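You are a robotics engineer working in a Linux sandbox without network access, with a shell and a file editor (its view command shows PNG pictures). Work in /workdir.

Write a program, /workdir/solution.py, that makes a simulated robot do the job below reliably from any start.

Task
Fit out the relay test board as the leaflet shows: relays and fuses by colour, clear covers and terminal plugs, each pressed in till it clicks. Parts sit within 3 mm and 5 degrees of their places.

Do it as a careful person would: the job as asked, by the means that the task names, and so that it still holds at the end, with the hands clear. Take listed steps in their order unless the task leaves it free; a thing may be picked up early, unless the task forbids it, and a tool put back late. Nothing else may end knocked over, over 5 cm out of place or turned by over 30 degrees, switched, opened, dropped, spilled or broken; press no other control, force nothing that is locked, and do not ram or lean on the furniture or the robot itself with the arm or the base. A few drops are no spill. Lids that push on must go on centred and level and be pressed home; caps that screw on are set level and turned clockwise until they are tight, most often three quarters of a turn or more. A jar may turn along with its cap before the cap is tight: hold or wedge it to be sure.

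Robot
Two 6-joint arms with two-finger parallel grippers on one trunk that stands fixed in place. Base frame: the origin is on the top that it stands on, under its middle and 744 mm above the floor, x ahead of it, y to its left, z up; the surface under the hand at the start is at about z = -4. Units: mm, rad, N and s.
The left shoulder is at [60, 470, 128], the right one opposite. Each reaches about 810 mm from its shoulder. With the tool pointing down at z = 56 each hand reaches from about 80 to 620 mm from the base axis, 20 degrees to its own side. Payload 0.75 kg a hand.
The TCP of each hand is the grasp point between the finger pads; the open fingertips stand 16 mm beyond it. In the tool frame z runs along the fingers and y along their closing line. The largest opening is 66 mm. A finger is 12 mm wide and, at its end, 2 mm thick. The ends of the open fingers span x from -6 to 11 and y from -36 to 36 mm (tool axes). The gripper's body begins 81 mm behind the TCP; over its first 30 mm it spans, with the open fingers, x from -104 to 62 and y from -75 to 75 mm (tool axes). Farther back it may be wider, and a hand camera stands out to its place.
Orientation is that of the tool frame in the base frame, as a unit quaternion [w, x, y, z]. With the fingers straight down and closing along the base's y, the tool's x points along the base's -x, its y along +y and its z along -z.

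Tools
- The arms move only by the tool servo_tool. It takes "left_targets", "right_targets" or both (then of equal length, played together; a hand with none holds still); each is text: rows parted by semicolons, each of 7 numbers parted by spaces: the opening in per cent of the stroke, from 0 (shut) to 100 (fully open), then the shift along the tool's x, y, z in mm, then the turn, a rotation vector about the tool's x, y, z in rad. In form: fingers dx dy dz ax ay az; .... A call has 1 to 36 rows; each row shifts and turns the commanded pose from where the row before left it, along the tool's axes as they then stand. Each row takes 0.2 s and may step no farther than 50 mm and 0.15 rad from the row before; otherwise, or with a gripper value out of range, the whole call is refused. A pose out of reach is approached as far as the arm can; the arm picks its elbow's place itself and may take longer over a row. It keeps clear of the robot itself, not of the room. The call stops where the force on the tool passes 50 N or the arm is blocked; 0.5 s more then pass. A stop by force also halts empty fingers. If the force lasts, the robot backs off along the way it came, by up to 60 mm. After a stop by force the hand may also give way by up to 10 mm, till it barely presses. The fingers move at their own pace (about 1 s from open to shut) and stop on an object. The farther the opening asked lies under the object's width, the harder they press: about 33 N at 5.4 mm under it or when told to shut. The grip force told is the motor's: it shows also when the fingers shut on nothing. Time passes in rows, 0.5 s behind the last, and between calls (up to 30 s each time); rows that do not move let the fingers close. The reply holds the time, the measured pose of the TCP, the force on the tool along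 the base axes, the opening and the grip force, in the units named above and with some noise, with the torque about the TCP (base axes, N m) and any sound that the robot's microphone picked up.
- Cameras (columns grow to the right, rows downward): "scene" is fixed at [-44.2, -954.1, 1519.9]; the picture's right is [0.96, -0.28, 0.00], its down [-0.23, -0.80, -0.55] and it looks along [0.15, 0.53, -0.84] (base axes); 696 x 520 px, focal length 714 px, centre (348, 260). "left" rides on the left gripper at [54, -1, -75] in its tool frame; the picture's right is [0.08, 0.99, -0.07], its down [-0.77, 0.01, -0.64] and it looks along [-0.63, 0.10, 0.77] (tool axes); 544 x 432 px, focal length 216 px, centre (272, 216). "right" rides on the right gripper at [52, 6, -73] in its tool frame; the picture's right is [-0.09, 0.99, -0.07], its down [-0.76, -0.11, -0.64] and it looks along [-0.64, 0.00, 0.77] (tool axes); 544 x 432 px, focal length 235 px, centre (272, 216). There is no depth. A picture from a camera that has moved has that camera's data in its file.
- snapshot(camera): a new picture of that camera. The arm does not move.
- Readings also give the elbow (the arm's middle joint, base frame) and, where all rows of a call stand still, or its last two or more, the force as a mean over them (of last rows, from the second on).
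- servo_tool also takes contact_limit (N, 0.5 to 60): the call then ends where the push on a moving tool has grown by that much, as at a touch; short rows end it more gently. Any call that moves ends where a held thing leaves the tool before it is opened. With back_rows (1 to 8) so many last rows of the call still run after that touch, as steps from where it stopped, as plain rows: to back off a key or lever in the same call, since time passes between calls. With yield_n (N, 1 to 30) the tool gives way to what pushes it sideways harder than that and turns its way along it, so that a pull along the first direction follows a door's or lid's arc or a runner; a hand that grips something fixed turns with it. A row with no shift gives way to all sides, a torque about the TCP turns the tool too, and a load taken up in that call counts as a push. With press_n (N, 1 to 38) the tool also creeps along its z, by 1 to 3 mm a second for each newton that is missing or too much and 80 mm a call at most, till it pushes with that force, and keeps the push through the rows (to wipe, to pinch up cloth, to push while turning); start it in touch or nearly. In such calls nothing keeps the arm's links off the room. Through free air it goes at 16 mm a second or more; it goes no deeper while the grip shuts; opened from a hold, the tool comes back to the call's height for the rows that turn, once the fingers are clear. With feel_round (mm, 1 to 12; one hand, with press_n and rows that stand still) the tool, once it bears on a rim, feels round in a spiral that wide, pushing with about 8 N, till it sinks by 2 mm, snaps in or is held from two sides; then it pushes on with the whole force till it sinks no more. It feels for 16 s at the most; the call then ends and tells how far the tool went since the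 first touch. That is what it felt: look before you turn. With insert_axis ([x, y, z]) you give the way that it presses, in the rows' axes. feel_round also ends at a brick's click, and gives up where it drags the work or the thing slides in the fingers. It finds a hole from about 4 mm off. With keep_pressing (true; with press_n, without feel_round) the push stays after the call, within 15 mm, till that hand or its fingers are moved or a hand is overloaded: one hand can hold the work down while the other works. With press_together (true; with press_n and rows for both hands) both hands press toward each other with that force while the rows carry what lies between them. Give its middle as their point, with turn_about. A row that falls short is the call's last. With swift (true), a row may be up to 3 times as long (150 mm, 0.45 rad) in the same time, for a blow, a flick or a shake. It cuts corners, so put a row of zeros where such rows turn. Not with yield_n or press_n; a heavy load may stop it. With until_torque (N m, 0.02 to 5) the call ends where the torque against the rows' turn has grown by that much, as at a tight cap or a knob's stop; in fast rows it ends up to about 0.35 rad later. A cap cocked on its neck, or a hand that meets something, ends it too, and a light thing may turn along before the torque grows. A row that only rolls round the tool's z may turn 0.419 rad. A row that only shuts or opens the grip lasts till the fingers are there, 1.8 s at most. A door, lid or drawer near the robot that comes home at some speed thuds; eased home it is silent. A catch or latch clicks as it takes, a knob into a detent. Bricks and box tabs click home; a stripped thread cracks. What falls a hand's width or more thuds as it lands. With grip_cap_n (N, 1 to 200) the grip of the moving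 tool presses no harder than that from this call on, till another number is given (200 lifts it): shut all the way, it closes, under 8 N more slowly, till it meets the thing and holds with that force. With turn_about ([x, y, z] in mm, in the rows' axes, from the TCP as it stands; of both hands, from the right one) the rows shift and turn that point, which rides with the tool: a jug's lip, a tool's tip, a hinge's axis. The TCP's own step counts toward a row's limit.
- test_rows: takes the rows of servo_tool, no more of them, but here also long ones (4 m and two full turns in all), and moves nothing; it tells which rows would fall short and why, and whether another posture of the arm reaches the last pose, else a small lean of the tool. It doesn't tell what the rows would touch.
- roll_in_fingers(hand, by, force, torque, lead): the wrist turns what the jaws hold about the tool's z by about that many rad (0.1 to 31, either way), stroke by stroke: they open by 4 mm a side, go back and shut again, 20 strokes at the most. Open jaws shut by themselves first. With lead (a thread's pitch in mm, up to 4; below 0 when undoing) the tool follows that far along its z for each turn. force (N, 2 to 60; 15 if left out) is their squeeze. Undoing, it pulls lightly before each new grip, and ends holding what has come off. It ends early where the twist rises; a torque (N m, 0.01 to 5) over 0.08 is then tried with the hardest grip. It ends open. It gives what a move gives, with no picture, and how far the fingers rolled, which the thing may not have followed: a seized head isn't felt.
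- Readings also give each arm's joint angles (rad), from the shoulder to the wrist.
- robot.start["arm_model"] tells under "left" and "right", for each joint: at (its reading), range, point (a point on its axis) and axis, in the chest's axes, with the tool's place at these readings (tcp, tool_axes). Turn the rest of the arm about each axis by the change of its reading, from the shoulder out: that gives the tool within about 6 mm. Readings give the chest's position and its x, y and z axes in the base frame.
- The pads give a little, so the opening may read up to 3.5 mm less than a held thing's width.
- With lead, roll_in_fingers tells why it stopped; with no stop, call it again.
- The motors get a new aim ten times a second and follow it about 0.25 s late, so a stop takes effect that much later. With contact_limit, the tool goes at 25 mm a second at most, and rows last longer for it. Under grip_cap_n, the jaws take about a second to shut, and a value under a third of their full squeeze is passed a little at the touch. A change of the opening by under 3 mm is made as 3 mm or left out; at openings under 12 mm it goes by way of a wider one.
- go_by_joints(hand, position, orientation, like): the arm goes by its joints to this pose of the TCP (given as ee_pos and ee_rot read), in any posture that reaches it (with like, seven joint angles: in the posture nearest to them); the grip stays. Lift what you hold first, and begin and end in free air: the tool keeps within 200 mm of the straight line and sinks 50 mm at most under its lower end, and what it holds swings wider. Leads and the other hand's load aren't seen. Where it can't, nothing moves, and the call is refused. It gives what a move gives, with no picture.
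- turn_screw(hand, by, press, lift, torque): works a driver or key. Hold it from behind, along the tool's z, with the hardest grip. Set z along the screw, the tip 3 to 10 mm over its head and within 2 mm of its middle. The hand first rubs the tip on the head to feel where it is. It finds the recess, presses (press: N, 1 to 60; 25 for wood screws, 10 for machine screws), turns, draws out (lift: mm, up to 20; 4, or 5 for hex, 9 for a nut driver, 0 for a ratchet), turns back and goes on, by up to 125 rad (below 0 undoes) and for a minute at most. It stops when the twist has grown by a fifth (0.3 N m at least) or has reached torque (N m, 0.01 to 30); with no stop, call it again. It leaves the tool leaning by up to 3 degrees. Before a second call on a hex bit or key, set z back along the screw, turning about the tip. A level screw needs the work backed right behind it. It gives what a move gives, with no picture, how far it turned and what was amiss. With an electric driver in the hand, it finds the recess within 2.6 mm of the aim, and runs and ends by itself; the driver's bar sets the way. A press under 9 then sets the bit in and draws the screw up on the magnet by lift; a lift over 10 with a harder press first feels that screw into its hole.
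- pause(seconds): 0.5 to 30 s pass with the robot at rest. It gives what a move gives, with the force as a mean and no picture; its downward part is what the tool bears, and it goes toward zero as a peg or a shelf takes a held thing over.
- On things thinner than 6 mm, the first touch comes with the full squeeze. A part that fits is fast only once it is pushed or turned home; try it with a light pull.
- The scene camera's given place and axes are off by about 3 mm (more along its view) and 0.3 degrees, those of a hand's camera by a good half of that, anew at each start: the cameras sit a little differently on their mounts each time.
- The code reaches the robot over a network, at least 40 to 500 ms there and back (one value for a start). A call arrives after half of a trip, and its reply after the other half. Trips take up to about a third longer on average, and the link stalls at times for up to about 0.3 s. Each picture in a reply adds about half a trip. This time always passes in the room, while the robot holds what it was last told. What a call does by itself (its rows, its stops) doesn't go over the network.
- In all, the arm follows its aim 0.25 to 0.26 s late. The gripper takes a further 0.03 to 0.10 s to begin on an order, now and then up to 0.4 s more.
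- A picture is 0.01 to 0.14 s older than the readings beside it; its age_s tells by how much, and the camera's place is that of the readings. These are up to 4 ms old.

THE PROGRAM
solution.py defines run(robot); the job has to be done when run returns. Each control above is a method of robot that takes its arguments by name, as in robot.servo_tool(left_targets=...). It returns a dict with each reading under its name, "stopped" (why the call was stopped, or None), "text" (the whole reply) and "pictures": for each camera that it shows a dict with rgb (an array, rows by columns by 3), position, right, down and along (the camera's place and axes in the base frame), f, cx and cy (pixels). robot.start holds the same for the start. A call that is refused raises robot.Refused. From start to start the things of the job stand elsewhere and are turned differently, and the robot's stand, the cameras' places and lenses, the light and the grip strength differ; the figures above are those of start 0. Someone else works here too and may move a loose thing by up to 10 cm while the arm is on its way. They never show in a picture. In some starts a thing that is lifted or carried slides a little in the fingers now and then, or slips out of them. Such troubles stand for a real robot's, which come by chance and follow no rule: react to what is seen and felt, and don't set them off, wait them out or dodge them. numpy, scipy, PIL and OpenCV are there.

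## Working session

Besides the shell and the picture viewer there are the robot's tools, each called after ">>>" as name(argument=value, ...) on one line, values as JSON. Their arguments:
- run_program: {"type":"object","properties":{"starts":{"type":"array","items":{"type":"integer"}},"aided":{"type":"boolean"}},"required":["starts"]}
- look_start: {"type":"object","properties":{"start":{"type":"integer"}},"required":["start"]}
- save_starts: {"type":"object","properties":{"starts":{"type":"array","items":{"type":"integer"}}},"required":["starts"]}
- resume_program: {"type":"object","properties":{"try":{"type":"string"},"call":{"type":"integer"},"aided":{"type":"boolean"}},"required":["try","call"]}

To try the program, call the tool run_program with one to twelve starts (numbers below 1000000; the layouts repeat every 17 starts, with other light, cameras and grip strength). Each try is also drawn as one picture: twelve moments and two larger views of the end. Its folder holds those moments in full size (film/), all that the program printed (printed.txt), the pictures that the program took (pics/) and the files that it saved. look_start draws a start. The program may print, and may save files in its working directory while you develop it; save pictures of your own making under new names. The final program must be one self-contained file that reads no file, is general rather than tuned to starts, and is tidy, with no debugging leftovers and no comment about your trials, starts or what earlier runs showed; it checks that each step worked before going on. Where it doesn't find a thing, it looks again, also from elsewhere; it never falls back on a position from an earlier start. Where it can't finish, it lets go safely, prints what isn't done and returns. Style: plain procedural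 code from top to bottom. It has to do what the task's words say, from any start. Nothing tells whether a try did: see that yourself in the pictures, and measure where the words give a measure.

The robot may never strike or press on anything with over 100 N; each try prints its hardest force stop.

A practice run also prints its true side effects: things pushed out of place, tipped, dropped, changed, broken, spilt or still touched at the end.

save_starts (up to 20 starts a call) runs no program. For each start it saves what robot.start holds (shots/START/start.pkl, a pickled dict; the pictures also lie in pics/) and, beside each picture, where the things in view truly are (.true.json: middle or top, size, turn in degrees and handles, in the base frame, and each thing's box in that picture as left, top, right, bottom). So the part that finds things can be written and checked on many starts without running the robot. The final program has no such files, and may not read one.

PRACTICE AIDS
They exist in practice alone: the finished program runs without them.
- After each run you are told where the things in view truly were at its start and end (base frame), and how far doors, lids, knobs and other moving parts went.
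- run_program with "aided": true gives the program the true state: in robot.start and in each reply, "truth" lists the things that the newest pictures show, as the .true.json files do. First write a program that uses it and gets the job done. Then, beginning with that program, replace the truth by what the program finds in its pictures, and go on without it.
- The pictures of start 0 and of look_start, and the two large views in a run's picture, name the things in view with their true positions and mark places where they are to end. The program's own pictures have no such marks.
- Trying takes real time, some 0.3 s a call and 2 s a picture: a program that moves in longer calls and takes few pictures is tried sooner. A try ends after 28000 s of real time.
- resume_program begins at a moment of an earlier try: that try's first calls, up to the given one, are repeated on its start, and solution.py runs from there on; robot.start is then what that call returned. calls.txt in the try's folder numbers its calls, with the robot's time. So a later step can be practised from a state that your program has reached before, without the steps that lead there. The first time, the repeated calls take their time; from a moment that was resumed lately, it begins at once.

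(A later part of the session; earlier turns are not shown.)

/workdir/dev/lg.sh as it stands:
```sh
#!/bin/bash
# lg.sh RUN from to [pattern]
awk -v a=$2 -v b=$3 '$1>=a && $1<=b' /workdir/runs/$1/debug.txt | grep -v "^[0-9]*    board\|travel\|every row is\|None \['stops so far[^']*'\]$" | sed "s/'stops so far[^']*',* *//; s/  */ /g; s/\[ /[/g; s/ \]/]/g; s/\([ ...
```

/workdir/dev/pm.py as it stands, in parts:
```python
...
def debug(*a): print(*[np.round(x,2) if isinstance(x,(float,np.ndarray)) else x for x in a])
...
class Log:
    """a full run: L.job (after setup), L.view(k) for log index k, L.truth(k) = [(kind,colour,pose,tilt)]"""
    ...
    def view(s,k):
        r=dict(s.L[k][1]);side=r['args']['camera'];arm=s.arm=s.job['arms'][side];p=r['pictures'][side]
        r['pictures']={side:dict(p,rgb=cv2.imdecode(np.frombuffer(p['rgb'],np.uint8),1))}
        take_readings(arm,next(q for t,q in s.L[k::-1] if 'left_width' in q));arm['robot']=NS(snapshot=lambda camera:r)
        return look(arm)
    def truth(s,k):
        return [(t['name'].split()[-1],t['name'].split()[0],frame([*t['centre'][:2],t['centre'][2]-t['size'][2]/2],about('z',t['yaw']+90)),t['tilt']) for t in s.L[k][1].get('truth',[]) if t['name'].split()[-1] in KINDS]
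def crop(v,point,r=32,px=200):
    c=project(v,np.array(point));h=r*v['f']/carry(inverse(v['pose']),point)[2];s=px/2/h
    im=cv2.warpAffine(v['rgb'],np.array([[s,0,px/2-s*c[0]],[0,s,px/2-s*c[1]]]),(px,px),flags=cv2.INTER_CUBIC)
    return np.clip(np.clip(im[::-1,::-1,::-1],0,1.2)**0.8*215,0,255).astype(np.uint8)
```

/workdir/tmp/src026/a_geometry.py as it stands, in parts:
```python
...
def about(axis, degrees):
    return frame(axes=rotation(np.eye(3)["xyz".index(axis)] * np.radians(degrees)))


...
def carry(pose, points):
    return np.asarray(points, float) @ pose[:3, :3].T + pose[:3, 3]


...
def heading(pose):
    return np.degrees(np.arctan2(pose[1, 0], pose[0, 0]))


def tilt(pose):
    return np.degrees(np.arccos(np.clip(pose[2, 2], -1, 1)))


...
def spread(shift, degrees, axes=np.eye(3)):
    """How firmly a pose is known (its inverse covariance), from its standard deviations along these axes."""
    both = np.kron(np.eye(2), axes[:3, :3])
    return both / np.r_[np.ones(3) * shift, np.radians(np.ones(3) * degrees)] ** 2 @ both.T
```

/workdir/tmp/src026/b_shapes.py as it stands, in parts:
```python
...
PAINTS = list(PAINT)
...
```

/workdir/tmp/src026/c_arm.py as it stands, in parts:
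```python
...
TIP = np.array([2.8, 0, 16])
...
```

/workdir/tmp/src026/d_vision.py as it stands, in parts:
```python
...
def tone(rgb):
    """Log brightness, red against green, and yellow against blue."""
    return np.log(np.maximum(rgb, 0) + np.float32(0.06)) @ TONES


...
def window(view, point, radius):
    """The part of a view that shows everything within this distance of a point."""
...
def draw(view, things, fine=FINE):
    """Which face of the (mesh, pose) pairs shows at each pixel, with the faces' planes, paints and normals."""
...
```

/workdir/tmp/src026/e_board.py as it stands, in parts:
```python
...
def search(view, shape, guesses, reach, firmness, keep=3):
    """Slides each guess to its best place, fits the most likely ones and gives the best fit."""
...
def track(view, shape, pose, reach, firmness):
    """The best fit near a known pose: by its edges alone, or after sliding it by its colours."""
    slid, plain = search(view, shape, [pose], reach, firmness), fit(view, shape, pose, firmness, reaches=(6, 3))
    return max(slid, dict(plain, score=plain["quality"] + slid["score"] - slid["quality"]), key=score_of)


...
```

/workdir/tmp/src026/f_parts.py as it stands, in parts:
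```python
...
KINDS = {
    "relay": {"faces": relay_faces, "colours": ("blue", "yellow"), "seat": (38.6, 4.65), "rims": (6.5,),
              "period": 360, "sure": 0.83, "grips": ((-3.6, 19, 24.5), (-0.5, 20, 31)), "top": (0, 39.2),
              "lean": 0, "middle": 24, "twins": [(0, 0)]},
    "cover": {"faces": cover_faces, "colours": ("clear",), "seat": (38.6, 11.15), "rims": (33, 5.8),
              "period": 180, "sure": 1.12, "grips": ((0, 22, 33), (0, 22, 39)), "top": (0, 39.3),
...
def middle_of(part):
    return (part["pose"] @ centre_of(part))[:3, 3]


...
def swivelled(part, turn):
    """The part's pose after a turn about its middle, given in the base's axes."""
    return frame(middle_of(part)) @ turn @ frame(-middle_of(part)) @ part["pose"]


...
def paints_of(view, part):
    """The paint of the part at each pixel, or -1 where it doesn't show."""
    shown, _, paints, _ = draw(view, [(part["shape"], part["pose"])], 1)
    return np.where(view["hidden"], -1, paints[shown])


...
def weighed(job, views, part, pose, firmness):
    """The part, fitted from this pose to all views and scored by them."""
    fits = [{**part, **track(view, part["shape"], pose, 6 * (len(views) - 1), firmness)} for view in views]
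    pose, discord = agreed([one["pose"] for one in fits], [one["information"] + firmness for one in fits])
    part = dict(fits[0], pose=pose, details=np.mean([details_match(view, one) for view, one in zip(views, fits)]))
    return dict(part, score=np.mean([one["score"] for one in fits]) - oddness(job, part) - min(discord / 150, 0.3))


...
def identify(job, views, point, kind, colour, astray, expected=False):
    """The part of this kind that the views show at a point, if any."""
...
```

```bash
cd /workdir && dev/lg.sh 026_start54 144 275 | cut -c1-200 | head -90
```

```text
144 check 0.59 [-0.3 0.3 -0.5 0.8 1.2 -0.8] T:rel 313 31 34 y-13 t1
144 === fill yellow relay 2 []
147 inspect False ('yellow', 0.5, 1.2, 154.3, 0.3) T:rel 287 382 16 y154 t0
149 plan 2.0 ('left', (180, 0)) (1.0, 35.3) (1.0, 35.3) seat
152 near 0.59 1.23 [2.1 -1.3 0.2 0.5 0.9 -0.1] [-3 1.1 0.4] T:rel 287 382 16 y154 t0
153 down [0.1 0.4 0.2] [1.3 0.1 4.7]
154 grip 19.0 22.38
156 held 0.48 [0.9 0 0.7 0 0.4 -0.3] T:rel 286 382 78 y154 t0
159 gauge [-2.2 -0.4 12.6 -0.3 1.7 -0.8] q 0.47 held [-1 0 1 0.2 -1.4 0.5] F 3.9 T:rel 323 80 48 y-12 t1
161 gauge [-1.4 -1.6 3.9 0 0.1 -0.3] q 0.47 held [-1.1 -0.2 1 0.5 -1.5 0.5] F 6.2 T:rel 323 78 39 y-12 t1
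164 gauge [-1.4 -1.7 3.6 -0.3 1.7 0] q 0.45 held [-1.8 -0.2 0.8 0.6 -3.3 0.5] F 4.4 T:rel 323 78 39 y-11 t1
165 press 9 [-0.5 1.9 14.8] [0 -0.1 0.3] False 19.0
166 press 16 [3.4 -3.9 10.3] [0 -0.1 0.3] False 19.0
167 press 23 [-2 1.4 12.4] [-2.4 1 -3.2] False 19.0
169 SLID 0.17 0.42 [1.8 0 -5.7 0.4 5.5 3.2]
169 gauge [0.1 -0.9 3.4 -0.3 -6.7 -2.6] q 0.43 held [0 0 0 0 0 0] F 0.8 T:rel 321 79 38 y-14 t6
169 BIAS [-0.8 0 -2]
171 gauge [0.4 -0.3 10.5 -0.4 -6.9 -2.5] q 0.4 held [0.2 0 -0.1 0 0.3 0] F -5.5 T:rel 321 80 43 y-14 t6
173 gauge [0.4 -0.1 9.1 0.4 0.5 -2.8] q 0.39 held [0.6 0.2 0.1 0.5 0.1 2.7] F -0.3 T:rel 323 79 41 y-15 t1
175 gauge [0.4 -1.4 6.8 -0.3 -1.2 -1.1] q 0.41 held [0.6 0.3 0.2 0.5 1.2 3.8] F 1.7 T:rel 323 78 39 y-12 t1
178 gauge [-0.1 -1.4 6.1 -0.2 0.5 -0.2] q 0.39 held [0.1 0.2 0.5 0.7 0.7 4.1] F 6.2 T:rel 323 78 39 y-11 t1
180 gauge [-1 1.4 8.8 -0.4 -0.4 -0.1] q 0.41 held [0.3 0.3 0.4 0.4 0.9 4.1] F -3.0 T:rel 322 81 42 y-11 t0
182 gauge [0.7 0.5 6.1 0.1 0.4 0.1] q 0.41 held [0.9 0.2 0.1 0.6 0.5 3.8] F 7.7 T:rel 324 80 39 y-12 t1
185 gauge [0.8 -0.4 6.8 -0.3 -0.4 0.2] q 0.4 held [0.9 0.2 0 0.8 0.5 3.8] F 0.5 T:rel 323 79 39 y-12 t1
188 gauge [0.7 -0.9 6.1 -0.2 -0.2 0] q 0.43 held [0.8 0.2 0.1 0.8 0.5 3.8] F 7.3 T:rel 323 79 39 y-12 t1
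190 gauge [-0.5 0.8 8.9 -0.1 -0.2 -0.1] q 0.4 held [1 0.3 0 0.6 0.7 3.9] F -3.5 T:rel 322 81 41 y-12 t1
192 gauge [0.5 0.1 6.5 -0.1 -2.9 -0.5] q 0.4 held [1.7 0.3 -0.1 0.5 3.2 4.4] F 9.7 T:rel 322 80 39 y-12 t2
195 gauge [0.2 -1.5 6.4 0.1 0.5 -0.1] q 0.41 held [1.3 0.3 0.2 0.9 2.8 4.5] F 3.3 T:rel 323 78 39 y-12 t1
198 gauge [0.9 0.3 7.4 -1.3 3.1 0] q 0.42 held [0.5 0.3 0.1 0.7 -0.8 4.7] F -0.9 T:rel 325 80 40 y-12 t4
200 gauge [-2 -1.2 9.2 -0.2 0 -0.1] q 0.41 held [0.5 0.3 0.1 0.7 -0.9 4.7] F -2.5 T:rel 320 79 42 y-12 t1
208 === fill yellow relay 2 []
214 second None (1.0, 0.3)
214 inspect True ('yellow', 0.5, 1.0, 0.6, 0.3) T:rel 408 89 12 y0 t0
216 plan 1.8 ('left', (0, -12)) (0.9, 35.3) (0.8, 35.3) seat
219 near 0.52 1.07 [0.1 -0.5 -0.6 -0.2 0.5 -0.5] [0 0.8 -1.7] T:rel 408 89 12 y0 t0
220 down [-0.8 1 -0.6] [0.9 -1.1 3.4]
221 grip 19.0 22.38
223 held 0.43 [-1.5 -0.1 -0.7 0.1 0 0.3] T:rel 409 90 75 y-1 t0
226 gauge [-1.2 0.3 13.1 0.1 0.4 -0.2] q 0.42 held [-0.8 -0.2 0.4 0.1 0 0.4] F 3.0 T:rel 322 80 47 y-12 t0
228 gauge [0.1 -1.1 5.4 -0.1 -2.2 -0.7] q 0.4 held [-2.1 -0.1 0.4 0.3 -2.3 0.8] F 6.8 T:rel 322 79 40 y-13 t3
229 press 9 [2.4 -2.9 17] [0.5 0.3 1.2] False 19.0
230 press 16 [-3.1 3.7 19.5] [-0.5 0.2 -0.9] False 19.0
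231 press 23 [2.1 -5.1 12.7] [-0.6 0.6 -1] False 19.0
232 press 30 [1.2 -2.6 16.5] [-1.4 0.8 -2.1] False 19.0
233 press 37 [-0.8 -0.5 27.5] [-1.8 0.8 -3] False 19.0
235 SLID 0.25 0.49 [-5.5 -0.2 -4.6 0.5 -11.1 1.4]
235 gauge [0.2 -0.5 2.8 0 -10.7 -1.3] q 0.49 held [0 0 0 0 0 0] F -0.6 T:rel 320 80 37 y-13 t11
235 BIAS [2 -0.1 -2.5]
237 gauge [-2.1 -0.6 13.5 -0.2 -10.8 -1.3] q 0.48 held [0 -0.1 -0.1 0.1 -0.2 0.1] F -6.0 T:rel 319 80 45 y-13 t12
239 gauge [-2.2 -0.5 8.6 0 0 -0.3] q 0.45 held [0 -0.1 -0.1 0.1 -0.3 0.2] F 1.4 T:rel 323 79 40 y-12 t1
241 gauge [-2 -1.9 7.5 -0.1 0.3 -0.2] q 0.44 held [0.1 0 -0.1 0 0 0.1] F 10.3 T:rel 323 78 39 y-12 t0
243 gauge [-2.1 -1.8 7.5 -0.1 0.2 -0.4] q 0.45 held [0.1 0 -0.2 -0.1 0 0.2] F 15.8 T:rel 323 78 39 y-12 t1
245 gauge [-2.1 -1.7 8.9 -0.1 0.2 -0.7] q 0.45 held [0.1 -0.1 -0.1 0 0 0.2] F -4.3 T:rel 323 78 40 y-12 t1
247 gauge [-2 -1.7 7.1 -0.3 0 -0.5] q 0.46 held [0 -0.1 0 0 0 0.3] F 15.3 T:rel 323 78 39 y-12 t1
250 gauge [-2.1 -1.5 6.9 -0.2 0.2 -0.3] q 0.44 held [0.2 0 -0.1 -0.1 0.3 0.3] F 11.8 T:rel 323 78 38 y-12 t1
253 gauge [-2 -1.5 6.7 -0.6 0 -0.3] q 0.45 held [0.1 0 0 0 0.3 0.4] F 13.4 T:rel 323 79 38 y-12 t1
255 gauge [-2.1 -0.3 8.9 0.1 0.3 0] q 0.46 held [0.2 0 -0.1 -0.1 0.3 0.2] F 0.4 T:rel 323 79 40 y-12 t1
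257 gauge [-2 -1.1 7.1 -0.1 0.2 -0.6] q 0.46 held [0.1 0 -0.1 -0.1 0.2 0.4] F 13.6 T:rel 323 79 39 y-12 t1
260 gauge [-2.1 -1.2 6.5 -0.2 0.3 -0.2] q 0.45 held [0.2 0 -0.2 -0.1 0.3 0.4] F 14.2 T:rel 323 79 38 y-12 t1
263 gauge [-2 -1.2 6.2 -0.6 0.1 -0.4] q 0.45 held [0.2 0 -0.1 0 0.3 0.5] F 11.7 T:rel 323 79 38 y-12 t1
265 gauge [-2.1 -0.7 8.2 0 0.6 -0.1] q 0.45 held [0.2 0 -0.1 -0.1 0.3 0.4] F 0.9 T:rel 323 79 40 y-12 t0
273 === fill yellow relay 2 []
```

```bash
cd /workdir && for r in 38 55 56 60 61 66; do echo == $r; grep -n -B4 -A3 BIAS runs/026_start$r/debug.txt | grep -v board | cut -d- -f2- | cut -c1-150 | sed -E 's/ +/ /g' | head -24; done
```

```text
== 38
105 press 16 [-6.4 15.4 23.2] [-0.9 0.3 3.1] False 27.8
106 press 23 [-5. 13.8 31.8] [0.2 0.9 1.6] False 27.8
108 gauge [ 0.2 -1.7 7.6 -0.5 0.2 0.4] q 0.45 held [-0.7 0.2 0.1 0.4 -0.4 -1.3] F -2.8 T:rel 267 -112 43 y-6 t1
0.2 0.9]
110 gauge [ 0.3 -2. 8.4 -0.7 0.3 0.5] q 0.43 held [-0.7 0.3 0.2 0.4 -0.3 -1.5] F -1.9 T:rel 268 -112 44 y-6 t1
== 55
183 press 16 [ 3.5 -6.7 24.5] [-0. 0.1 2.5] False 20.5
184 press 22 [-4.1 8.2 27.3] [0.4 0.1 1.4] False 20.5
186 gauge [ 0.1 -2.5 8.3 0.1 -3.4 -1.5] q 0.41 held [-1.3 0.1 -3.3 -0. -3. 2.6] F 0.2 T:rel 271 -59 43 y-7 t5
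0.8 -0. 1.5]
188 gauge [ 1.3 -3.2 14.4 0.2 -3.5 -1.3] q 0.4 held [-1.1 0.2 -3.7 -0.2 -3.1 2.4] F -2.4 T:rel 271 -59 50 y-7 t5
== 56
407 gauge [ 0.1 0.4 10.2 0.7 0.4 -0.2] q 0.6 held [ 0.7 0.1 -0.3 0.3 0.5 -0. ] F -0.4 T:fus 268 -87 38 y-180 t1
410 gauge [ 0.1 0.7 9.8 0.4 -0.1 -0. ] q 0.59 held [ 0.6 0.1 -0.3 0.2 0.5 -0. ] F 0.7 T:fus 268 -88 38 y-180 t0
0.3 -0. -1.1]
412 gauge [-0.1 0.4 13.8 0.3 -0.1 -0. ] q 0.6 held [ 0.6 0. -0.3 0.3 0.5 0. ] F 2.3 T:fus 268 -88 41 y-180 t0
== 60
73 press 16 [-5.6 13.3 23.5] [0.1 0. 5.3] False 30.2
74 press 22 [-1.8 7.2 34.4] [-0.2 -0.1 5.3] False 30.2
76 gauge [ 0.8 -1.5 6.1 -0.5 -0.4 -0. ] q 0.48 held [ 0.1 -0.4 -1.2 0.4 -0.2 0.4] F -1.2 T:rel 329 -119 52 y6 t1
0.7]
78 gauge [-0.1 -2.6 14.5 -0.5 0.5 -0.2] q 0.5 held [-0.3 0.2 -1.1 -0.4 -0.6 0.2] F -5.6 T:rel 329 -120 59 y6 t1
== 61
320 gauge [ 1.5 -1. 13.5 0.2 0.5 -0.4] q 0.38 held [ 1.2 -0.1 0.1 -0.2 0.7 -0.1] F -6.5 T:fus 295 4 48 y6 t1
322 gauge [-0.2 0.5 8.1 -0.1 -0.3 -0.2] q 0.38 held [ 1.1 -0.2 -0.1 0.1 0.4 -0.2] F 5.1 T:fus 293 6 42 y6 t1
1.7]
324 gauge [-0.4 0.8 15.2 0.1 -0.3 -0.4] q 0.37 held [ 1.1 -0.3 -0.1 0.4 0.4 0. ] F -5.3 T:fus 293 6 47 y6 t1
-
505 press 23 [-4.3 -5.1 38.1] [0.1 0.1 5.4] False 21.3
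506 press 30 [-5.8 -6.6 44.8] [0.1 0.6 5.4] False 21.3
508 gauge [ 0.2 0.5 4.9 0.5 -0.7 -1. ] q 0.39 held [-0.1 -0. -0.3 -0.3 -0.4 0.2] F 3.9 T:plu 278 -149 35 y-174 t11
1.4 -0.1 -2.6]
510 gauge [ 1.6 -1. 13.1 0.7 -1.6 -1.1] q 0.41 held [ 0.5 -0.1 -0.8 -0.2 0.5 0.3] F -7.5 T:plu 277 -151 40 y-174 t11
-
517 gauge [ 1.9 -0.1 7.7 0.4 0.1 -0.1] q 0.38 held [-0.1 -0. -0.4 -0.2 -0.4 -0.1] F 13.1 T:plu 278 -149 35 y-174 t10
520 gauge [ 2.2 -0.2 7.8 0.3 -0.9 -0.2] q 0.39 held [ 0.1 -0. -0.7 -0.2 -0.3 0. ] F 13.7 T:plu 278 -149 35 y-174 t11
1.5 -0.1 -2.9]
522 gauge [ 0.4 -1.1 11.3 0.1 -1.1 0. ] q 0.41 held [ 0.6 0. -0.8 -0.3 0.7 -0.2] F -5.2 T:plu 276 -150 38 y-174 t10
-
527 gauge [ 1.9 -0.2 7.9 -0.2 -0.8 -0.3] q 0.37 held [ 0. 0.1 -0.5 -0.4 -0.1 0. ] F 13.1 T:plu 278 -149 35 y-174 t11
530 gauge [ 1.6 0.1 8. 0.7 -0.2 -0.2] q 0.36 held [-0.1 -0. -0.5 -0.2 -0.3 -0.1] F 15.2 T:plu 278 -149 35 y-174 t10
1.7 -0.1 -3.1]
532 gauge [ 0.7 -0.8 10.8 -0.2 -0.6 -0.2] q 0.4 held [ 0.3 -0.1 -0.6 -0.1 0.4 -0.2] F -5.1 T:plu 276 -150 37 y-174 t10
-
537 gauge [ 1.7 0.3 8. 0.4 -0.2 -0.4] q 0.38 held [-0.2 -0. -0.5 -0.2 -0.5 -0. ] F 18.8 T:plu 277 -149 35 y-174 t11
540 gauge [ 2.1 0.4 8.1 0.7 -1. -0.3] q 0.4 held [ 0.2 -0.1 -0.7 0.1 0.1 0.1] F 13.4 T:plu 277 -149 35 y-174 t11
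1.7 -0.1 -3.1]
== 66
129 press 16 [-0.8 -2.5 26.9] [-0.6 0.6 2.3] False 20.8
130 press 19 [-1.3 -4.1 28. ] [-0.5 -0.1 1.3] False 20.8
132 gauge [-0.3 0.7 5.3 0. 1.4 -0.2] q 0.37 held [ 1.8 -0.1 -3.9 -0.3 1.9 0.6] F -0.9 T:rel 302 -21 43 y14 t0
1. ]
134 gauge [-0.5 1.5 12.8 0. 1.4 -0.1] q 0.38 held [ 2. -0.1 -4.3 -0.2 2. 0.5] F -4.1 T:rel 303 -21 49 y14 t0
```

```bash
cd /workdir && dev/lg.sh 026_start61 471 550 | cut -c1-160 | head -70; dev/lg.sh 026_start56 180 240 | cut -c1-160
```

```text
471 check 0.48 [-0.5 -0.1 1.9 0.5 -1.5 0.1] T:plu 268 -99 30 y6 t0
471 === fill green plug 4 []
477 second 1.03 (1.0, 7.2)
477 inspect False ('green', 0.4, 1.0, 175.4, 2.2) T:plu 287 -295 15 y-3 t4
479 plan 3.52 ('right', (180, -12)) (1.5, 35.2) (1.9, 35.2) seat
482 near 0.44 1.03 [-3.9 -0.6 -3.6 -0.4 -0.3 1.2] [4.4 0.5 3.1] T:plu 287 -295 15 y-3 t4
484 near 0.42 1.04 [0.8 0.8 -0.1 0.3 -0.5 -0.4] [0.4 0.2 1.3] T:plu 287 -295 15 y-3 t4
485 down [-0.4 0.2 -0.7] [1.5 1 4.8]
486 grip 21.3 22.24
488 SLID 0.38 0.51 [-3.9 0.1 2.6 -0.5 -7.5 0.1]
488 held 0.51 [-4.9 0.1 1.5 -0.5 -7.4 0.1] T:plu 288 -296 77 y-4 t3
492 gauge [0.3 0.7 19.4 0.3 -0.3 0.4] q 0.49 held [0.2 0 0 -0.1 0.3 -0.1] F -1.8 T:plu 278 -148 50 y-173 t9
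494 gauge [-1.2 -0.1 8.2 -0.1 0.8 0.2] q 0.46 held [0.1 -0.2 -0.2 0.3 -0.2 -0.3] F 3.0 T:plu 276 -149 38 y-173 t9
496 gauge [0.3 -0.6 5.3 -0.5 0.4 0] q 0.44 held [0 0 -0.2 -0.1 -0.3 -0.4] F 14.2 T:plu 278 -150 35 y-174 t9
499 gauge [0.7 0.1 5.5 0.4 -1 -0.4] q 0.42 held [0.5 -0.1 -0.5 0.1 0.4 -0.2] F -1.3 T:plu 278 -149 35 y-174 t10
500 press 9 [1.1 1.1 30.8] [0 -0.1 5.3] False 21.3
502 gauge [0.3 0.2 5.2 0.3 -0.5 -0.6] q 0.4 held [0 0 -0.3 -0.2 -0.3 0] F 4.0 T:plu 278 -149 35 y-174 t10
503 press 9 [0.9 0.7 29.7] [0.2 0.2 5.9] False 21.3
504 press 16 [-1.6 -3.5 35.5] [-0.2 0.3 5.4] False 21.3
505 press 23 [-4.3 -5.1 38.1] [0.1 0.1 5.4] False 21.3
506 press 30 [-5.8 -6.6 44.8] [0.1 0.6 5.4] False 21.3
508 gauge [0.2 0.5 4.9 0.5 -0.7 -1] q 0.39 held [-0.1 0 -0.3 -0.3 -0.4 0.2] F 3.9 T:plu 278 -149 35 y-174 t11
508 BIAS [-1.4 -0.1 -2.6]
510 gauge [1.6 -1 13.1 0.7 -1.6 -1.1] q 0.41 held [0.5 -0.1 -0.8 -0.2 0.5 0.3] F -7.5 T:plu 277 -151 40 y-174 t11
512 gauge [1.3 -0.6 8.3 -0.3 0.7 0.3] q 0.39 held [-0.1 -0.1 -0.5 -0.2 -0.5 0] F 0.1 T:plu 278 -150 36 y-173 t9
514 gauge [2.4 -0.2 8.1 0.2 -0.5 0.1] q 0.37 held [0.3 -0.1 -0.7 -0.1 0 0] F 14.8 T:plu 278 -149 35 y-173 t10
517 gauge [1.9 -0.1 7.7 0.4 0.1 -0.1] q 0.38 held [-0.1 0 -0.4 -0.2 -0.4 -0.1] F 13.1 T:plu 278 -149 35 y-174 t10
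520 gauge [2.2 -0.2 7.8 0.3 -0.9 -0.2] q 0.39 held [0.1 0 -0.7 -0.2 -0.3 0] F 13.7 T:plu 278 -149 35 y-174 t11
520 BIAS [-1.5 -0.1 -2.9]
522 gauge [0.4 -1.1 11.3 0.1 -1.1 0] q 0.41 held [0.6 0 -0.8 -0.3 0.7 -0.2] F -5.2 T:plu 276 -150 38 y-174 t10
524 gauge [1.6 -0.1 8 0.4 0.3 -0.1] q 0.39 held [-0.1 -0.1 -0.5 0 -0.4 -0.1] F 11.0 T:plu 278 -149 35 y-174 t10
527 gauge [1.9 -0.2 7.9 -0.2 -0.8 -0.3] q 0.37 held [0 0.1 -0.5 -0.4 -0.1 0] F 13.1 T:plu 278 -149 35 y-174 t11
530 gauge [1.6 0.1 8 0.7 -0.2 -0.2] q 0.36 held [-0.1 0 -0.5 -0.2 -0.3 -0.1] F 15.2 T:plu 278 -149 35 y-174 t10
530 BIAS [-1.7 -0.1 -3.1]
532 gauge [0.7 -0.8 10.8 -0.2 -0.6 -0.2] q 0.4 held [0.3 -0.1 -0.6 -0.1 0.4 -0.2] F -5.1 T:plu 276 -150 37 y-174 t10
534 gauge [1.8 0.1 8.2 0 -0.1 0.1] q 0.38 held [0 0 -0.7 -0.3 -0.4 -0.2] F 14.5 T:plu 277 -149 35 y-174 t10
537 gauge [1.7 0.3 8 0.4 -0.2 -0.4] q 0.38 held [-0.2 0 -0.5 -0.2 -0.5 0] F 18.8 T:plu 277 -149 35 y-174 t11
540 gauge [2.1 0.4 8.1 0.7 -1 -0.3] q 0.4 held [0.2 -0.1 -0.7 0.1 0.1 0.1] F 13.4 T:plu 277 -149 35 y-174 t11
540 BIAS [-1.7 -0.1 -3.1]
542 gauge [0.3 -0.8 10 -0.7 0.4 0.1] q 0.38 held [-0.3 0.1 -0.3 -0.4 -0.4 -0.1] F -0.2 T:plu 277 -150 37 y-174 t10
550 === fill green plug 4 []
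180 check 0.57 [0.1 0.4 -0.6 -0.4 -0.2 -0.5] T:rel 313 -32 35 y0 t0
180 === fill clear cover 1 []
183 inspect False ('clear', 0.7, 1.6, -4.3, 0.8) T:cov 275 -387 14 y176 t0
185 plan 3.01 ('right', (0, 22)) (1.1, 46.1) (1.8, 46.1) seat
188 near 0.84 1.78 [-0.8 -0.3 0.5 -0.2 0.4 0.1] [0.4 0.6 -0.8] T:cov 275 -387 14 y176 t0
189 down [-0.1 0.3 -0.6] [1.5 1.9 4.5]
190 grip 31.9 33.11
192 held 0.8 [0.1 -0.2 -1.3 0.1 0.4 0] T:cov 274 -387 73 y176 t0
196 gauge [-1.5 0.1 43.8 -0.4 -0.8 -0.1] q 0.76 held [0.3 0.1 -0.3 -0.1 0.1 0] F 2.3 T:cov 314 77 85 y0 t1
198 gauge [-3 -1.5 32.6 -0.7 0.3 -0.1] q 0.72 held [0.4 0 -0.1 0 0.4 0.1] F 0.8 T:cov 315 78 74 y0 t2
200 gauge [-0.6 -0.2 41 -0.1 -0.3 0.1] q 0.72 held [0.3 0.1 -0.4 -0.1 0 -0.1] F -6.3 T:cov 313 77 83 y0 t1
202 gauge [-0.7 -0.3 32.6 -0.4 0.1 -0.2] q 0.71 held [0.4 0 -0.3 0 0.1 0.1] F 1.8 T:cov 313 77 74 y0 t1
204 gauge [-1.1 -1.5 42.3 -0.8 0.3 -0.3] q 0.74 held [0.4 0 -0.3 0 0.2 0] F 0.1 T:cov 313 78 84 y0 t2
206 gauge [1 0 31 -0.2 0.1 -0.2] q 0.7 held [0.3 0 -0.2 -0.1 0.1 0] F 1.1 T:cov 311 77 73 y0 t1
209 gauge [2.1 -0.8 30.5 -0.5 0.2 0] q 0.7 held [0.4 0.1 -0.2 -0.1 0.3 0] F 1.0 T:cov 310 77 72 y0 t1
211 gauge [1.5 -1.8 4 -0.1 -0.3 0.1] q 0.67 held [0.2 0 -0.2 0 0 0.1] F 6.4 T:cov 311 79 45 y0 t1
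214 gauge [-0.2 -1.8 5.3 -0.5 0.2 0.3] q 0.67 held [0.2 0 -0.3 0.1 0 0] F -0.4 T:cov 313 79 47 y1 t2
215 press 9 [-4.4 -8.8 17.3] [0.1 -1.2 -1.2] False 31.9
216 press 16 [2.2 12.9 15] [1.1 -1.6 -0.4] False 31.9
217 press 23 [-2.7 -14.1 15.9] [0.5 -1.2 -1.3] False 31.9
218 press 30 [-4.6 -18.2 22.3] [0.4 -1.6 -1.9] False 31.9
219 press 37 [-4.2 -13 31.8] [0.4 -1.6 -1.9] False 31.9
221 gauge [0 -0.2 0.5 0.3 -0.5 0.3] q 0.67 held [0.2 0.1 -0.7 -0.1 -0.7 0.1] F -2.3 T:rel 313 78 34 y0 t0
222 press 9 [2.7 12.5 12.4] [-0.7 0 -0.8] False 31.9
223 press 16 [-2.7 -7.7 7.8] [0.3 -0.6 -1.2] False 31.9
224 press 23 [-5.5 -17.6 25.7] [0.6 -0.2 -0.4] False 31.9
225 press 30 [-4.2 -15.8 21.2] [-0.3 -0.3 -0.9] False 31.9
226 press 37 [1.3 7.4 34.2] [-0.6 0.3 -0.4] False 31.9
227 ! stopped in row 6 (right hand): the force on the tool passed its limit at 50 N (the readings are from after the stop); the commanded pose is now the measur
229 gauge [-0.1 0 -0.6 0.5 0.1 0.4] q 0.66 held [0.4 0 -0.9 0.1 -0.6 0.1] F 1.9 T:rel 313 78 34 y0 t0
238 press 9 [-4.5 -13.6 16.7] [0.2 -1.2 -0.5] False 0.0
239 press 16 [-3.7 -9.3 21.3] [0.5 -1.5 -0.7] False 0.0
240 press 23 [-7.2 -17.2 30.1] [0.3 -1.3 -0.3] False 0.0
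```

```bash
cd /workdir && cat > tmp/fl.py <<'E'
import re,glob
n={};bad=[]
for f in sorted(glob.glob('runs/02[0-6]_start*/debug.txt')):
    for l in open(f):
        m=re.match(r"(\d+) inspect (\w+) \('(\w+)', ([\d.]+), ([\d.]+), ([-\d.e]+), ([-\d.e]+)\) T:(\w+) .* y(-?\d+) t(\d+)",l)
        if m and m[3] in('green','blue','yellow') and m[8] in ('plu','rel') and int(m[10])<20:
            n[m[8]]=n.get(m[8],0)+1
            d=abs((float(m[6])-int(m[9])+180)%360-180)
            if d>25: print(f.split('/')[1],l[:60].strip(),'...',l[l.index('T:'):].strip(),round(d))
print(n)
E
python tmp/fl.py; sed -n 1,200p dev/pm.py | grep -n -A32 '^class Log'
```

```text
020_start19 901 inspect True ('green', 0.33143550144543565, 0.9011592636 ... T:plu 104 -215 13 y17 t4 87
020_start29 223 inspect True ('blue', 0.28867043946926396, 0.77126056511 ... T:rel 330 -27 38 y8 t2 178
020_start29 229 inspect True ('blue', 0.2599857749641221, 0.793456632235 ... T:rel 330 -27 38 y8 t2 176
020_start29 265 inspect True ('blue', 0.3116168463512007, 0.807666691717 ... T:rel 330 -27 38 y8 t2 177
020_start32 108 inspect False ('yellow', 0.2800611152328171, 0.819071991 ... T:rel 426 -328 17 y20 t0 47
020_start35 126 inspect True ('blue', 0.37172680186312684, 0.84926207562 ... T:rel 294 -56 35 y-3 t3 176
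020_start35 132 inspect True ('blue', 0.5161476843111281, 0.792665120034 ... T:rel 294 -56 35 y-3 t3 180
020_start35 165 inspect True ('blue', 0.5932925559132266, 1.051899365656 ... T:rel 294 -56 35 y-3 t3 179
020_start35 192 inspect True ('blue', 0.5851479320437867, 0.951773127328 ... T:rel 294 -56 35 y-3 t3 179
020_start35 214 inspect True ('blue', 0.2522173362021569, 0.883271356236 ... T:rel 294 -56 35 y-3 t3 180
020_start35 229 inspect True ('blue', 0.5545263379517827, 0.863136312683 ... T:rel 294 -56 35 y-3 t3 179
020_start35 235 inspect True ('blue', 0.2121807617046357, 0.882708379227 ... T:rel 294 -56 35 y-3 t3 178
020_start35 273 inspect True ('blue', 0.4752467317282881, 0.741426356633 ... T:rel 294 -56 35 y-3 t3 179
020_start35 279 inspect True ('blue', 0.358430162304108, 0.8251769056252 ... T:rel 294 -56 35 y-3 t3 179
020_start35 319 inspect True ('blue', 0.44593546426707203, 0.95275372520 ... T:rel 294 -56 35 y-3 t3 177
020_start35 325 inspect True ('blue', 0.47419808448440387, 0.75481429270 ... T:rel 294 -56 35 y-3 t3 95
020_start35 347 inspect True ('blue', 0.43677158770061203, 0.98650131665 ... T:rel 294 -56 35 y-3 t3 178
020_start35 353 inspect True ('blue', 0.43779221438262567, 0.97743003286 ... T:rel 294 -56 35 y-3 t3 178
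020_start35 377 inspect True ('blue', 0.29475075432607833, 1.00967377867 ... T:rel 294 -56 35 y-3 t3 179
020_start35 392 inspect True ('blue', 0.2937127663604273, 0.864241737941 ... T:rel 294 -56 35 y-3 t3 180
020_start35 420 inspect True ('blue', 0.25562044834289266, 0.84749120439 ... T:rel 294 -56 35 y-3 t3 177
020_start35 426 inspect True ('blue', 0.39530414675098724, 0.73766476414 ... T:rel 294 -56 35 y-3 t3 179
020_start35 492 inspect True ('blue', 0.2813960036216638, 0.941087261532 ... T:rel 298 -3 35 y-4 t0 180
020_start37 460 inspect True ('blue', 0.2460154921559206, 0.931229300660 ... T:rel 303 -19 34 y-12 t0 177
025_start38 821 inspect True ('blue', 0.28890168104108366, 0.74114156414 ... T:rel 278 172 14 y46 t0 28
025_start39 97 inspect False ('blue', 0.3195503407589397, 0.810772058823 ... T:rel 197 -316 14 y59 t0 179
026_start61 477 inspect False ('green', 0.40541971401993415, 1.027063572 ... T:plu 287 -295 15 y-3 t4 178
{'rel': 206, 'plu': 149}
128:class Log:
129-    """a full run: L.job (after setup), L.view(k) for log index k, L.truth(k) = [(kind,colour,pose,tilt)]"""
130-    def __init__(s,run):
131-        s.L=pickle.load(open('/workdir/runs/%s/log.pkl'%run,'rb'));s.job=pickle.load(open('/workdir/runs/%s/job.pkl'%run,'rb'))
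132-        s.snaps=[k for k,(t,r) in enumerate(s.L) if t=='snap'];j=s.job
133-        j['shapes']={(k,c):mesh(f['faces'](c),j['size']) for k,f in KINDS.items() for c in f['colours']}
134-        for seat in j['seats']: seat['shape']=j['shapes'][seat['kind'],seat['colour']]
135-        for side,a in j['arms'].items(): a['tints']['blur']=blur_of(s.L[0][1]['pictures'][side]['rgb'])
136-        s.lines=[l.rstrip() for l in open('/workdir/runs/%s/debug.txt'%run)]
137-    def at(s,word): return [int(l.split()[0]) for l in s.lines if l.split()[1]==word]
138-    def view(s,k):
139-        r=dict(s.L[k][1]);side=r['args']['camera'];arm=s.arm=s.job['arms'][side];p=r['pictures'][side]
140-        r['pictures']={side:dict(p,rgb=cv2.imdecode(np.frombuffer(p['rgb'],np.uint8),1))}
141-        take_readings(arm,next(q for t,q in s.L[k::-1] if 'left_width' in q));arm['robot']=NS(snapshot=lambda camera:r)
142-        return look(arm)
143-    def truth(s,k):
144-        return [(t['name'].split()[-1],t['name'].split()[0],frame([*t['centre'][:2],t['centre'][2]-t['size'][2]/2],about('z',t['yaw']+90)),t['tilt']) for t in s.L[k][1].get('truth',[]) if t['name'].split()[-1] in KINDS]
145-def crop(v,point,r=32,px=200):
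146-    c=project(v,np.array(point));h=r*v['f']/carry(inverse(v['pose']),point)[2];s=px/2/h
147-    im=cv2.warpAffine(v['rgb'],np.array([[s,0,px/2-s*c[0]],[0,s,px/2-s*c[1]]]),(px,px),flags=cv2.INTER_CUBIC)
148-    return np.clip(np.clip(im[::-1,::-1,::-1],0,1.2)**0.8*215,0,255).astype(np.uint8)
```

```bash
cd /workdir && python dev/st.py 026_start56 | cut -c1-200;  python dev/st.py 026_start66 280 420 | cut -c1-200
```

```text
026_start56 br1 
79 br4: i(-|rel 197 -316 14 y59 t0) 
br4 
85 br4: i(-|rel 197 -316 14 y59 t0) 
br4 br4 
122 yr2: i(-|rel 213 -263 14 y52 t0) 
yr2 yr3 
180 cc1: i P3r0,22 ..........STOP .STOP 
cc4 cc1 cc2 cc3 bf3 
386 rf4: i P3l0,12 ....BIAS ..snap 
rf2 rf1 gp4 gp3 gp2 gp1 
026_start66 
288 bf3: i P20l0,0>rest ..SLID .. 
bf3 
356 rf4: i P20l0,0>rest ..snap 
383 rf4: P0r0,0 pop SLID ..snap 
rf2 
```

```bash
cd /workdir && cat > tmp/v1.py <<'E'
exec(open('dev/pm.py').read())
L=Log('026_start61');job=L.job
ks=[k for k in L.snaps if 471<k<=492];print(ks)
ims=[]
for k in ks:
    v=L.view(k);T=[t for t in L.truth(k) if t[0]=='plug']
    tip=carry(L.arm['pose'],TIP)
    T.sort(key=lambda t:np.linalg.norm(t[2][:2,3]-((287,-295) if k<490 else (278,-148))))
    p=carry(T[0][2],(0,0,15));ims.append(crop(v,p,45,260))
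cv2.imwrite('tmp/a.png',np.hstack(ims))
E
python tmp/v1.py; grep -E "^[0-9]+ (inspect|second)" runs/026_start61/debug.txt | tail -9 | cut -c1-150;  grep -E "stock" runs/026_start61/debug.txt | tail -1
```

```text
[474, 477, 482, 484, 488, 492]
387 inspect False ('green', 0.567354827506251, 1.2228227635852642, 1.713201131076146, 2.7899323881706644) T:plu 298 -437 15 y2 t8
416 inspect False ('green', 0.5054001474949362, 1.104534223716779, -3.9716851728556994, 1.9873328543057085) T:plu 286 -345 15 y-3 t4
442 inspect False ('green', 0.4795843919281639, 1.0796938998009158, -4.079524190949137, 0.6842042575072336) T:plu 282 -396 15 y-3 t4
477 second 1.03 (1.0225743494259218, 7.25635298062817)
477 inspect False ('green', 0.40541971401993415, 1.0270635729406257, 175.44144273063435, 2.281149095049821) T:plu 287 -295 15 y-3 t4
556 second None (1.114461641175161, 84.47170589180784)
556 inspect True ('green', 0.570660287809826, 1.114461641175161, 163.2768571369104, 84.47170589180784) T:plu 227 -100 7 y-180 t90
588 second None (0.9687992363239019, 3.181365969420804)
588 inspect True ('green', 0.39499363168036433, 0.9687992363239019, -87.7361098743583, 3.181365969420804) T:plu 438 -70 10 y-88 t0
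52 stock 16 [('relay', 1, 1.13), ('relay', 2, 1.08), ('relay', 3, 1.12), ('relay', 3, 1.18), ('cover', 3, 1.79), ('cover', 4, 1.75), ('cover', 4, 1.78), ('cover', 4, 1.83), ('fuse', 2, 0.93), ('fuse', 2, 1.0), ('fuse', 3, 0.98), ('fuse', 3, 1.01), ('plug', 3, 1.01), ('plug', 4, 1.04), ('plug', 4, 1.11), ('plug', 3, 1.17)]
```

View /workdir/tmp/a.png

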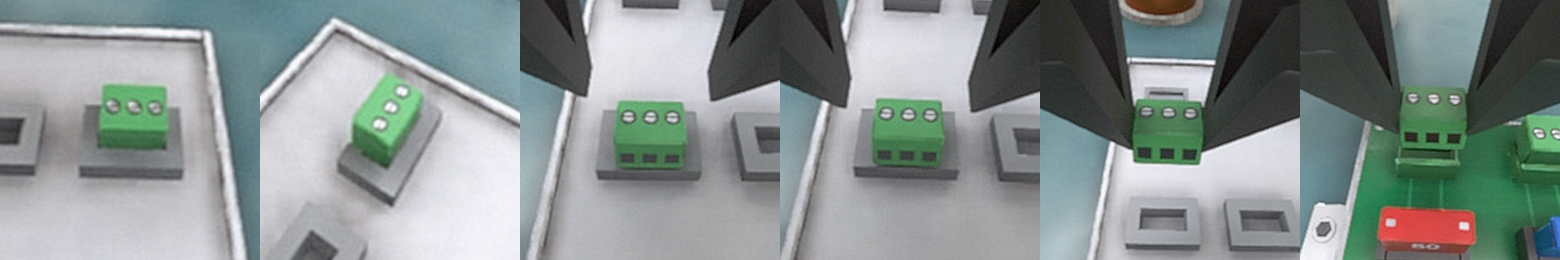

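```bash
cd /workdir && cat > tmp/fl2.py <<'E'
exec(open('dev/pm.py').read())
import glob,os,sys
def holes(view,part):
    # contrast at the wire holes
    paints,tones=paints_of(view,part),tone(view['rgb']);own=paints==PAINTS.index('green')
    shown,_,pp,nn=draw(view,[(part['shape'],part['pose'])],1)
    green=np.clip(tones[...,1]/min(np.median(tones[own,1]),-0.1),0,1)
    side=(paints>=0)&~own&(np.abs(nn[shown]@part['pose'][:3,2])<0.5)
    top=(paints>=0)&~own&~side
    return side.sum()/own.sum(),green[side].mean() if side.any() else -1,top.sum()/own.sum(),green[top].mean()
for d in sorted(glob.glob('runs/'+sys.argv[1])):
    run=os.path.basename(d);L=Log(run);job=L.job
    for i,l in enumerate(L.lines):
        if '=== fill green' in l:
            k0=int(l.split()[0]);k=next(s for s in L.snaps if s>k0)
            ins=next(x for x in L.lines[i:] if ' inspect ' in x)
            if 'False' not in ins or 'T:plu' not in ins: continue
            xy=np.array(ins.split('T:plu')[1].split()[:2],float)
            v=L.view(k);T=sorted((t for t in L.truth(k) if t[0]=='plug'),key=lambda t:np.linalg.norm(t[2][:2,3]-xy))
            if not T or T[0][3]>20: continue
            pose=T[0][2]@about('y',3);sh=job['shapes']['plug','green']
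            part=dict(kind='plug',colour='green',shape=sh,pose=pose)
            w=window(v,middle_of(part),55);firm=spread((6,6,3),(1,1,12));out=[]
            for yaw in (0,180):
                p=swivelled(dict(part,pose=T[0][2]),about('z',yaw))@about('y',3)
                f={**part,**track(w,sh,p,15,firm)};f=weighed(job,[w],f,f['pose'],firm)
                out.append((f['score'],f['details'],*holes(w,f)))
            facing=(v['pose'][:3,3]-middle_of(part))@pose[:3,0]<0
            print(run[-7:],k,'front' if facing else 'BACK',np.round(out[0],2),np.round(out[1],2),'margin %.2f'%(sum(out[0][:2])-sum(out[1][:2])))
E
python tmp/fl2.py '026*' > tmp/fl2.txt; sort -t'n' -k9 tmp/fl2.txt | awk '{print $NF, $0}' | sort -n | cut -d' ' -f2- | head -24 | sed -E 's/ +/ /g'; wc -l tmp/fl2.txt; grep -c BACK tmp/fl2.txt
```

```text
start61 474 BACK [ 1.07 0.2 0. -1. 0.18 0.51] [0.99 0.41 0.14 0.54 0.2 0.47] margin -0.12
start57 468 BACK [ 1.02 0.36 0. -1. 0.21 0.41] [0.81 0.25 0.1 0.55 0.22 0.58] margin 0.32
start55 504 front [1.18 0.15 0.14 0.7 0.21 0.58] [ 0.99 -0. 0. -1. 0.18 0.7 ] margin 0.35
start52 447 front [1.15 0.4 0.14 0.55 0.18 0.45] [ 1.01 0.17 0. -1. 0.16 0.52] margin 0.36
start53 439 front [1.17 0.21 0.14 0.78 0.19 0.45] [ 0.96 0.06 0. -1. 0.18 0.65] margin 0.36
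start53 467 front [1.12 0.29 0.15 0.69 0.2 0.46] [ 0.95 0.06 0. -1. 0.18 0.64] margin 0.39
start53 519 front [1.15 0.23 0.14 0.73 0.19 0.48] [ 0.94 0.05 0. -1. 0.19 0.65] margin 0.39
start38 490 front [1.21 0.32 0.15 0.56 0.19 0.52] [ 1.02 0.11 0. -1. 0.16 0.59] margin 0.40
start54 640 front [1.13 0.31 0.16 0.53 0.19 0.56] [ 1.07 -0.04 0. -1. 0.17 0.73] margin 0.41
start54 688 front [1.24 0.28 0.15 0.54 0.2 0.59] [ 1.12 -0.01 0. -1. 0.18 0.71] margin 0.41
start54 730 front [1.17 0.29 0.16 0.53 0.2 0.59] [ 1.06 -0.01 0. -1. 0.18 0.71] margin 0.41
start56 512 BACK [ 1.16 0.2 0. -1. 0.19 0.53] [ 0.97 -0.02 0.13 0.82 0.2 0.64] margin 0.41
start61 387 front [1.22 0.23 0.14 0.7 0.19 0.5 ] [ 1.01 0.02 0. -1. 0.18 0.68] margin 0.41
start58 423 front [1.16 0.44 0.13 0.5 0.2 0.46] [ 0.98 0.18 0. -1. 0.18 0.53] margin 0.44
start52 421 front [1.18 0.42 0.14 0.52 0.18 0.45] [ 0.98 0.16 0. -1. 0.17 0.54] margin 0.46
start55 443 front [1.19 0.3 0.13 0.56 0.2 0.54] [ 1.03 -0.01 0. -1. 0.19 0.71] margin 0.46
start55 540 front [1.16 0.3 0.14 0.54 0.21 0.57] [ 0.99 -0.01 0. -1. 0.19 0.71] margin 0.47
start60 423 front [1.2 0.48 0.13 0.46 0.18 0.43] [ 1.01 0.19 0. -1. 0.16 0.5 ] margin 0.47
start53 493 front [1.13 0.33 0.14 0.65 0.2 0.46] [ 0.92 0.07 0. -1. 0.18 0.64] margin 0.48
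start58 506 front [1.21 0.42 0.13 0.51 0.2 0.47] [ 1. 0.15 0. -1. 0.18 0.57] margin 0.48
start52 499 front [1.26 0.41 0.14 0.51 0.19 0.48] [ 1.03 0.16 0. -1. 0.17 0.55] margin 0.49
start54 588 front [1.2 0.31 0.15 0.52 0.2 0.57] [ 1.05 -0.03 0. -1. 0.18 0.73] margin 0.49
start38 464 front [1.21 0.42 0.14 0.45 0.19 0.52] [ 1.02 0.12 0. -1. 0.16 0.58] margin 0.50
start60 450 front [1.21 0.48 0.14 0.47 0.18 0.43] [ 1.01 0.18 0. -1. 0.16 0.52] margin 0.50
48 tmp/fl2.txt
3
```

```bash
cd /workdir && cat > tmp/v2.py <<'E'
exec(open('dev/pm.py').read())
import glob,os
for d in sorted(glob.glob('runs/02[56]_*')):
  run=os.path.basename(d)
  ks=[int(l.split()[0]) for l in open(d+'/debug.txt') if l.split()[1]=='second' and l.split()[2]!='None']
  if not ks: continue
  L=Log(run);job=L.job
  for k in ks:
    ins=next(x for x in L.lines if x.startswith('%d inspect'%k));m=re.search(r"\('(\w+)'",ins);col=m[1]
    kind={'rel':'relay','plu':'plug','cov':'cover','fus':'fuse'}[ins.split('T:')[1][:3]]
    if col not in KINDS[kind]['colours']: print(run,ins);continue
    p=np.array(ins.split('T:')[1].split()[1:4],float)+(0,0,5)
    views=[L.view(s) for s in [s for s in L.snaps if s<=k][-2:]]
    a=identify(job,views[:1],p,kind,col,False,True);b=identify(job,views,p,kind,col,True,True);c=identify(job,views,p,kind,col,False,True)
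    f=lambda x:x and '%.2f %.2f h%d t%d'%(x['score'],x['details'],heading(x['pose']),tilt(x['pose']))
    print(run,k,ins[ins.index('T:'):],'| one',f(a),'| astray',f(b),'| two',f(c))
E
time python tmp/v2.py
```

```text
025_start39 97 T:rel 197 -316 14 y59 t0 | one 0.82 0.00 h-119 t0 | astray None | two 0.77 0.00 h-119 t1
025_start40 58 T:rel 381 358 15 y-51 t0 | one 1.03 0.00 h-51 t0 | astray 1.11 0.00 h-51 t0 | two 1.13 0.00 h-51 t0
025_start46 300 T:fus 269 -215 16 y49 t0 | one 0.66 0.00 h49 t0 | astray 0.75 0.00 h48 t1 | two 0.74 0.00 h49 t0
025_start46 327 T:fus 231 -183 16 y49 t0 | one 0.65 0.00 h-130 t0 | astray 0.78 0.00 h-130 t1 | two 0.68 0.00 h-131 t0
025_start46 383 T:fus 308 -249 16 y49 t0 | one None | astray 0.74 0.00 h49 t175 | two None
025_start50 424 T:plu 270 -340 14 y11 t3 | one 0.92 0.37 h10 t2 | astray 1.03 0.30 h10 t3 | two 1.02 0.29 h10 t2
026_start38 58 T:rel 201 359 14 y-12 t0 | one 0.94 0.00 h-13 t1 | astray 0.99 0.00 h-13 t1 | two 1.02 0.00 h-13 t1
026_start53 322 T:fus 218 -284 16 y17 t0 | one 0.77 0.00 h17 t0 | astray 0.86 0.00 h16 t0 | two 0.88 0.00 h17 t0
026_start53 374 T:fus 203 -236 16 y17 t0 | one 0.77 0.00 h17 t0 | astray 0.89 0.00 h17 t0 | two 0.88 0.00 h17 t0
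026_start53 409 T:fus 189 -188 16 y17 t0 | one 0.75 0.00 h17 t0 | astray 0.88 0.00 h-161 t0 | two 0.87 0.00 h17 t0
026_start54 58 T:rel 261 277 16 y1 t0 | one 0.91 0.00 h1 t0 | astray 1.03 0.00 h1 t0 | two 1.02 0.00 h1 t0
026_start54 91 T:rel 297 326 16 y-21 t0 | one 0.87 0.00 h-20 t0 | astray 1.02 0.00 h-20 t0 | two 0.99 0.00 h-20 t0
026_start55 58 T:rel 201 359 14 y-12 t0 | one 0.90 0.00 h-13 t1 | astray 0.76 0.00 h35 t1 | two 1.02 0.00 h-13 t1
026_start56 94 T:rel 213 -263 14 y52 t0 | one 0.94 0.00 h52 t0 | astray 1.07 0.00 h52 t0 | two 1.07 0.00 h52 t0
026_start56 100 T:rel 197 -316 14 y59 t0 | one 0.89 0.00 h59 t0 | astray None | two 0.93 0.00 h59 t0
026_start56 134 T:rel 213 -263 14 y52 t0 | one 1.02 0.00 h52 t1 | astray 1.12 0.00 h52 t0 | two 1.11 0.00 h52 t0
026_start57 58 T:rel 347 322 15 y66 t0 | one 0.91 0.00 h66 t0 | astray 0.97 0.00 h66 t0 | two 0.98 0.00 h66 t0
026_start57 139 T:rel 381 358 15 y-51 t0 | one 1.00 0.00 h-51 t1 | astray 1.01 0.00 h-51 t1 | two 1.07 0.00 h-51 t1
026_start57 471 T:plu 264 -328 8 y-28 t6 | one 1.02 0.36 h-27 t4 | astray 1.03 0.40 h-28 t7 | two 1.04 0.38 h-28 t4
026_start58 86 T:rel 346 -309 18 y64 t0 | one 0.97 0.00 h64 t0 | astray 1.01 0.00 h64 t0 | two 1.04 0.00 h64 t0
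026_start58 144 T:rel 344 -252 18 y48 t0 | one 1.06 0.00 h48 t0 | astray 1.11 0.00 h48 t0 | two 1.05 0.00 h48 t0
026_start59 58 T:rel 231 224 16 y-56 t0 | one 0.88 0.00 h-56 t1 | astray 0.98 0.00 h-56 t1 | two 0.99 0.00 h-56 t1
026_start59 87 T:rel 202 337 16 y-47 t0 | one 0.96 0.00 h-47 t1 | astray None | two 1.04 0.00 h-47 t1
026_start61 114 T:rel 215 296 21 y62 t0 | one 0.95 0.00 h62 t0 | astray 0.99 0.00 h62 t0 | two 1.00 0.00 h62 t0
026_start61 477 T:plu 287 -295 15 y-3 t4 | one 1.11 0.20 h-3 t3 | astray 1.06 0.29 h-4 t8 | two 1.06 0.25 h-3 t3
026_start66 84 T:rel 432 -446 17 y-153 t0 | one 0.93 0.00 h-153 t0 | astray 1.00 0.00 h-152 t0 | two 1.02 0.00 h-152 t0
026_start66 113 T:rel 426 -328 17 y20 t0 | one 0.89 0.00 h19 t1 | astray 1.10 0.00 h19 t1 | two 1.04 0.00 h19 t0
026_start66 412 T:fus 195 235 15 y-176 t0 | one 0.77 0.00 h3 t0 | astray 0.92 0.00 h3 t0 | two 0.92 0.00 h3 t0
026_start66 442 T:fus 192 290 15 y-177 t0 | one 0.80 0.00 h3 t0 | astray 0.92 0.00 h-176 t1 | two 0.93 0.00 h3 t0
real	3m53.719s
user	3m46.941s
sys	0m0.513s
```

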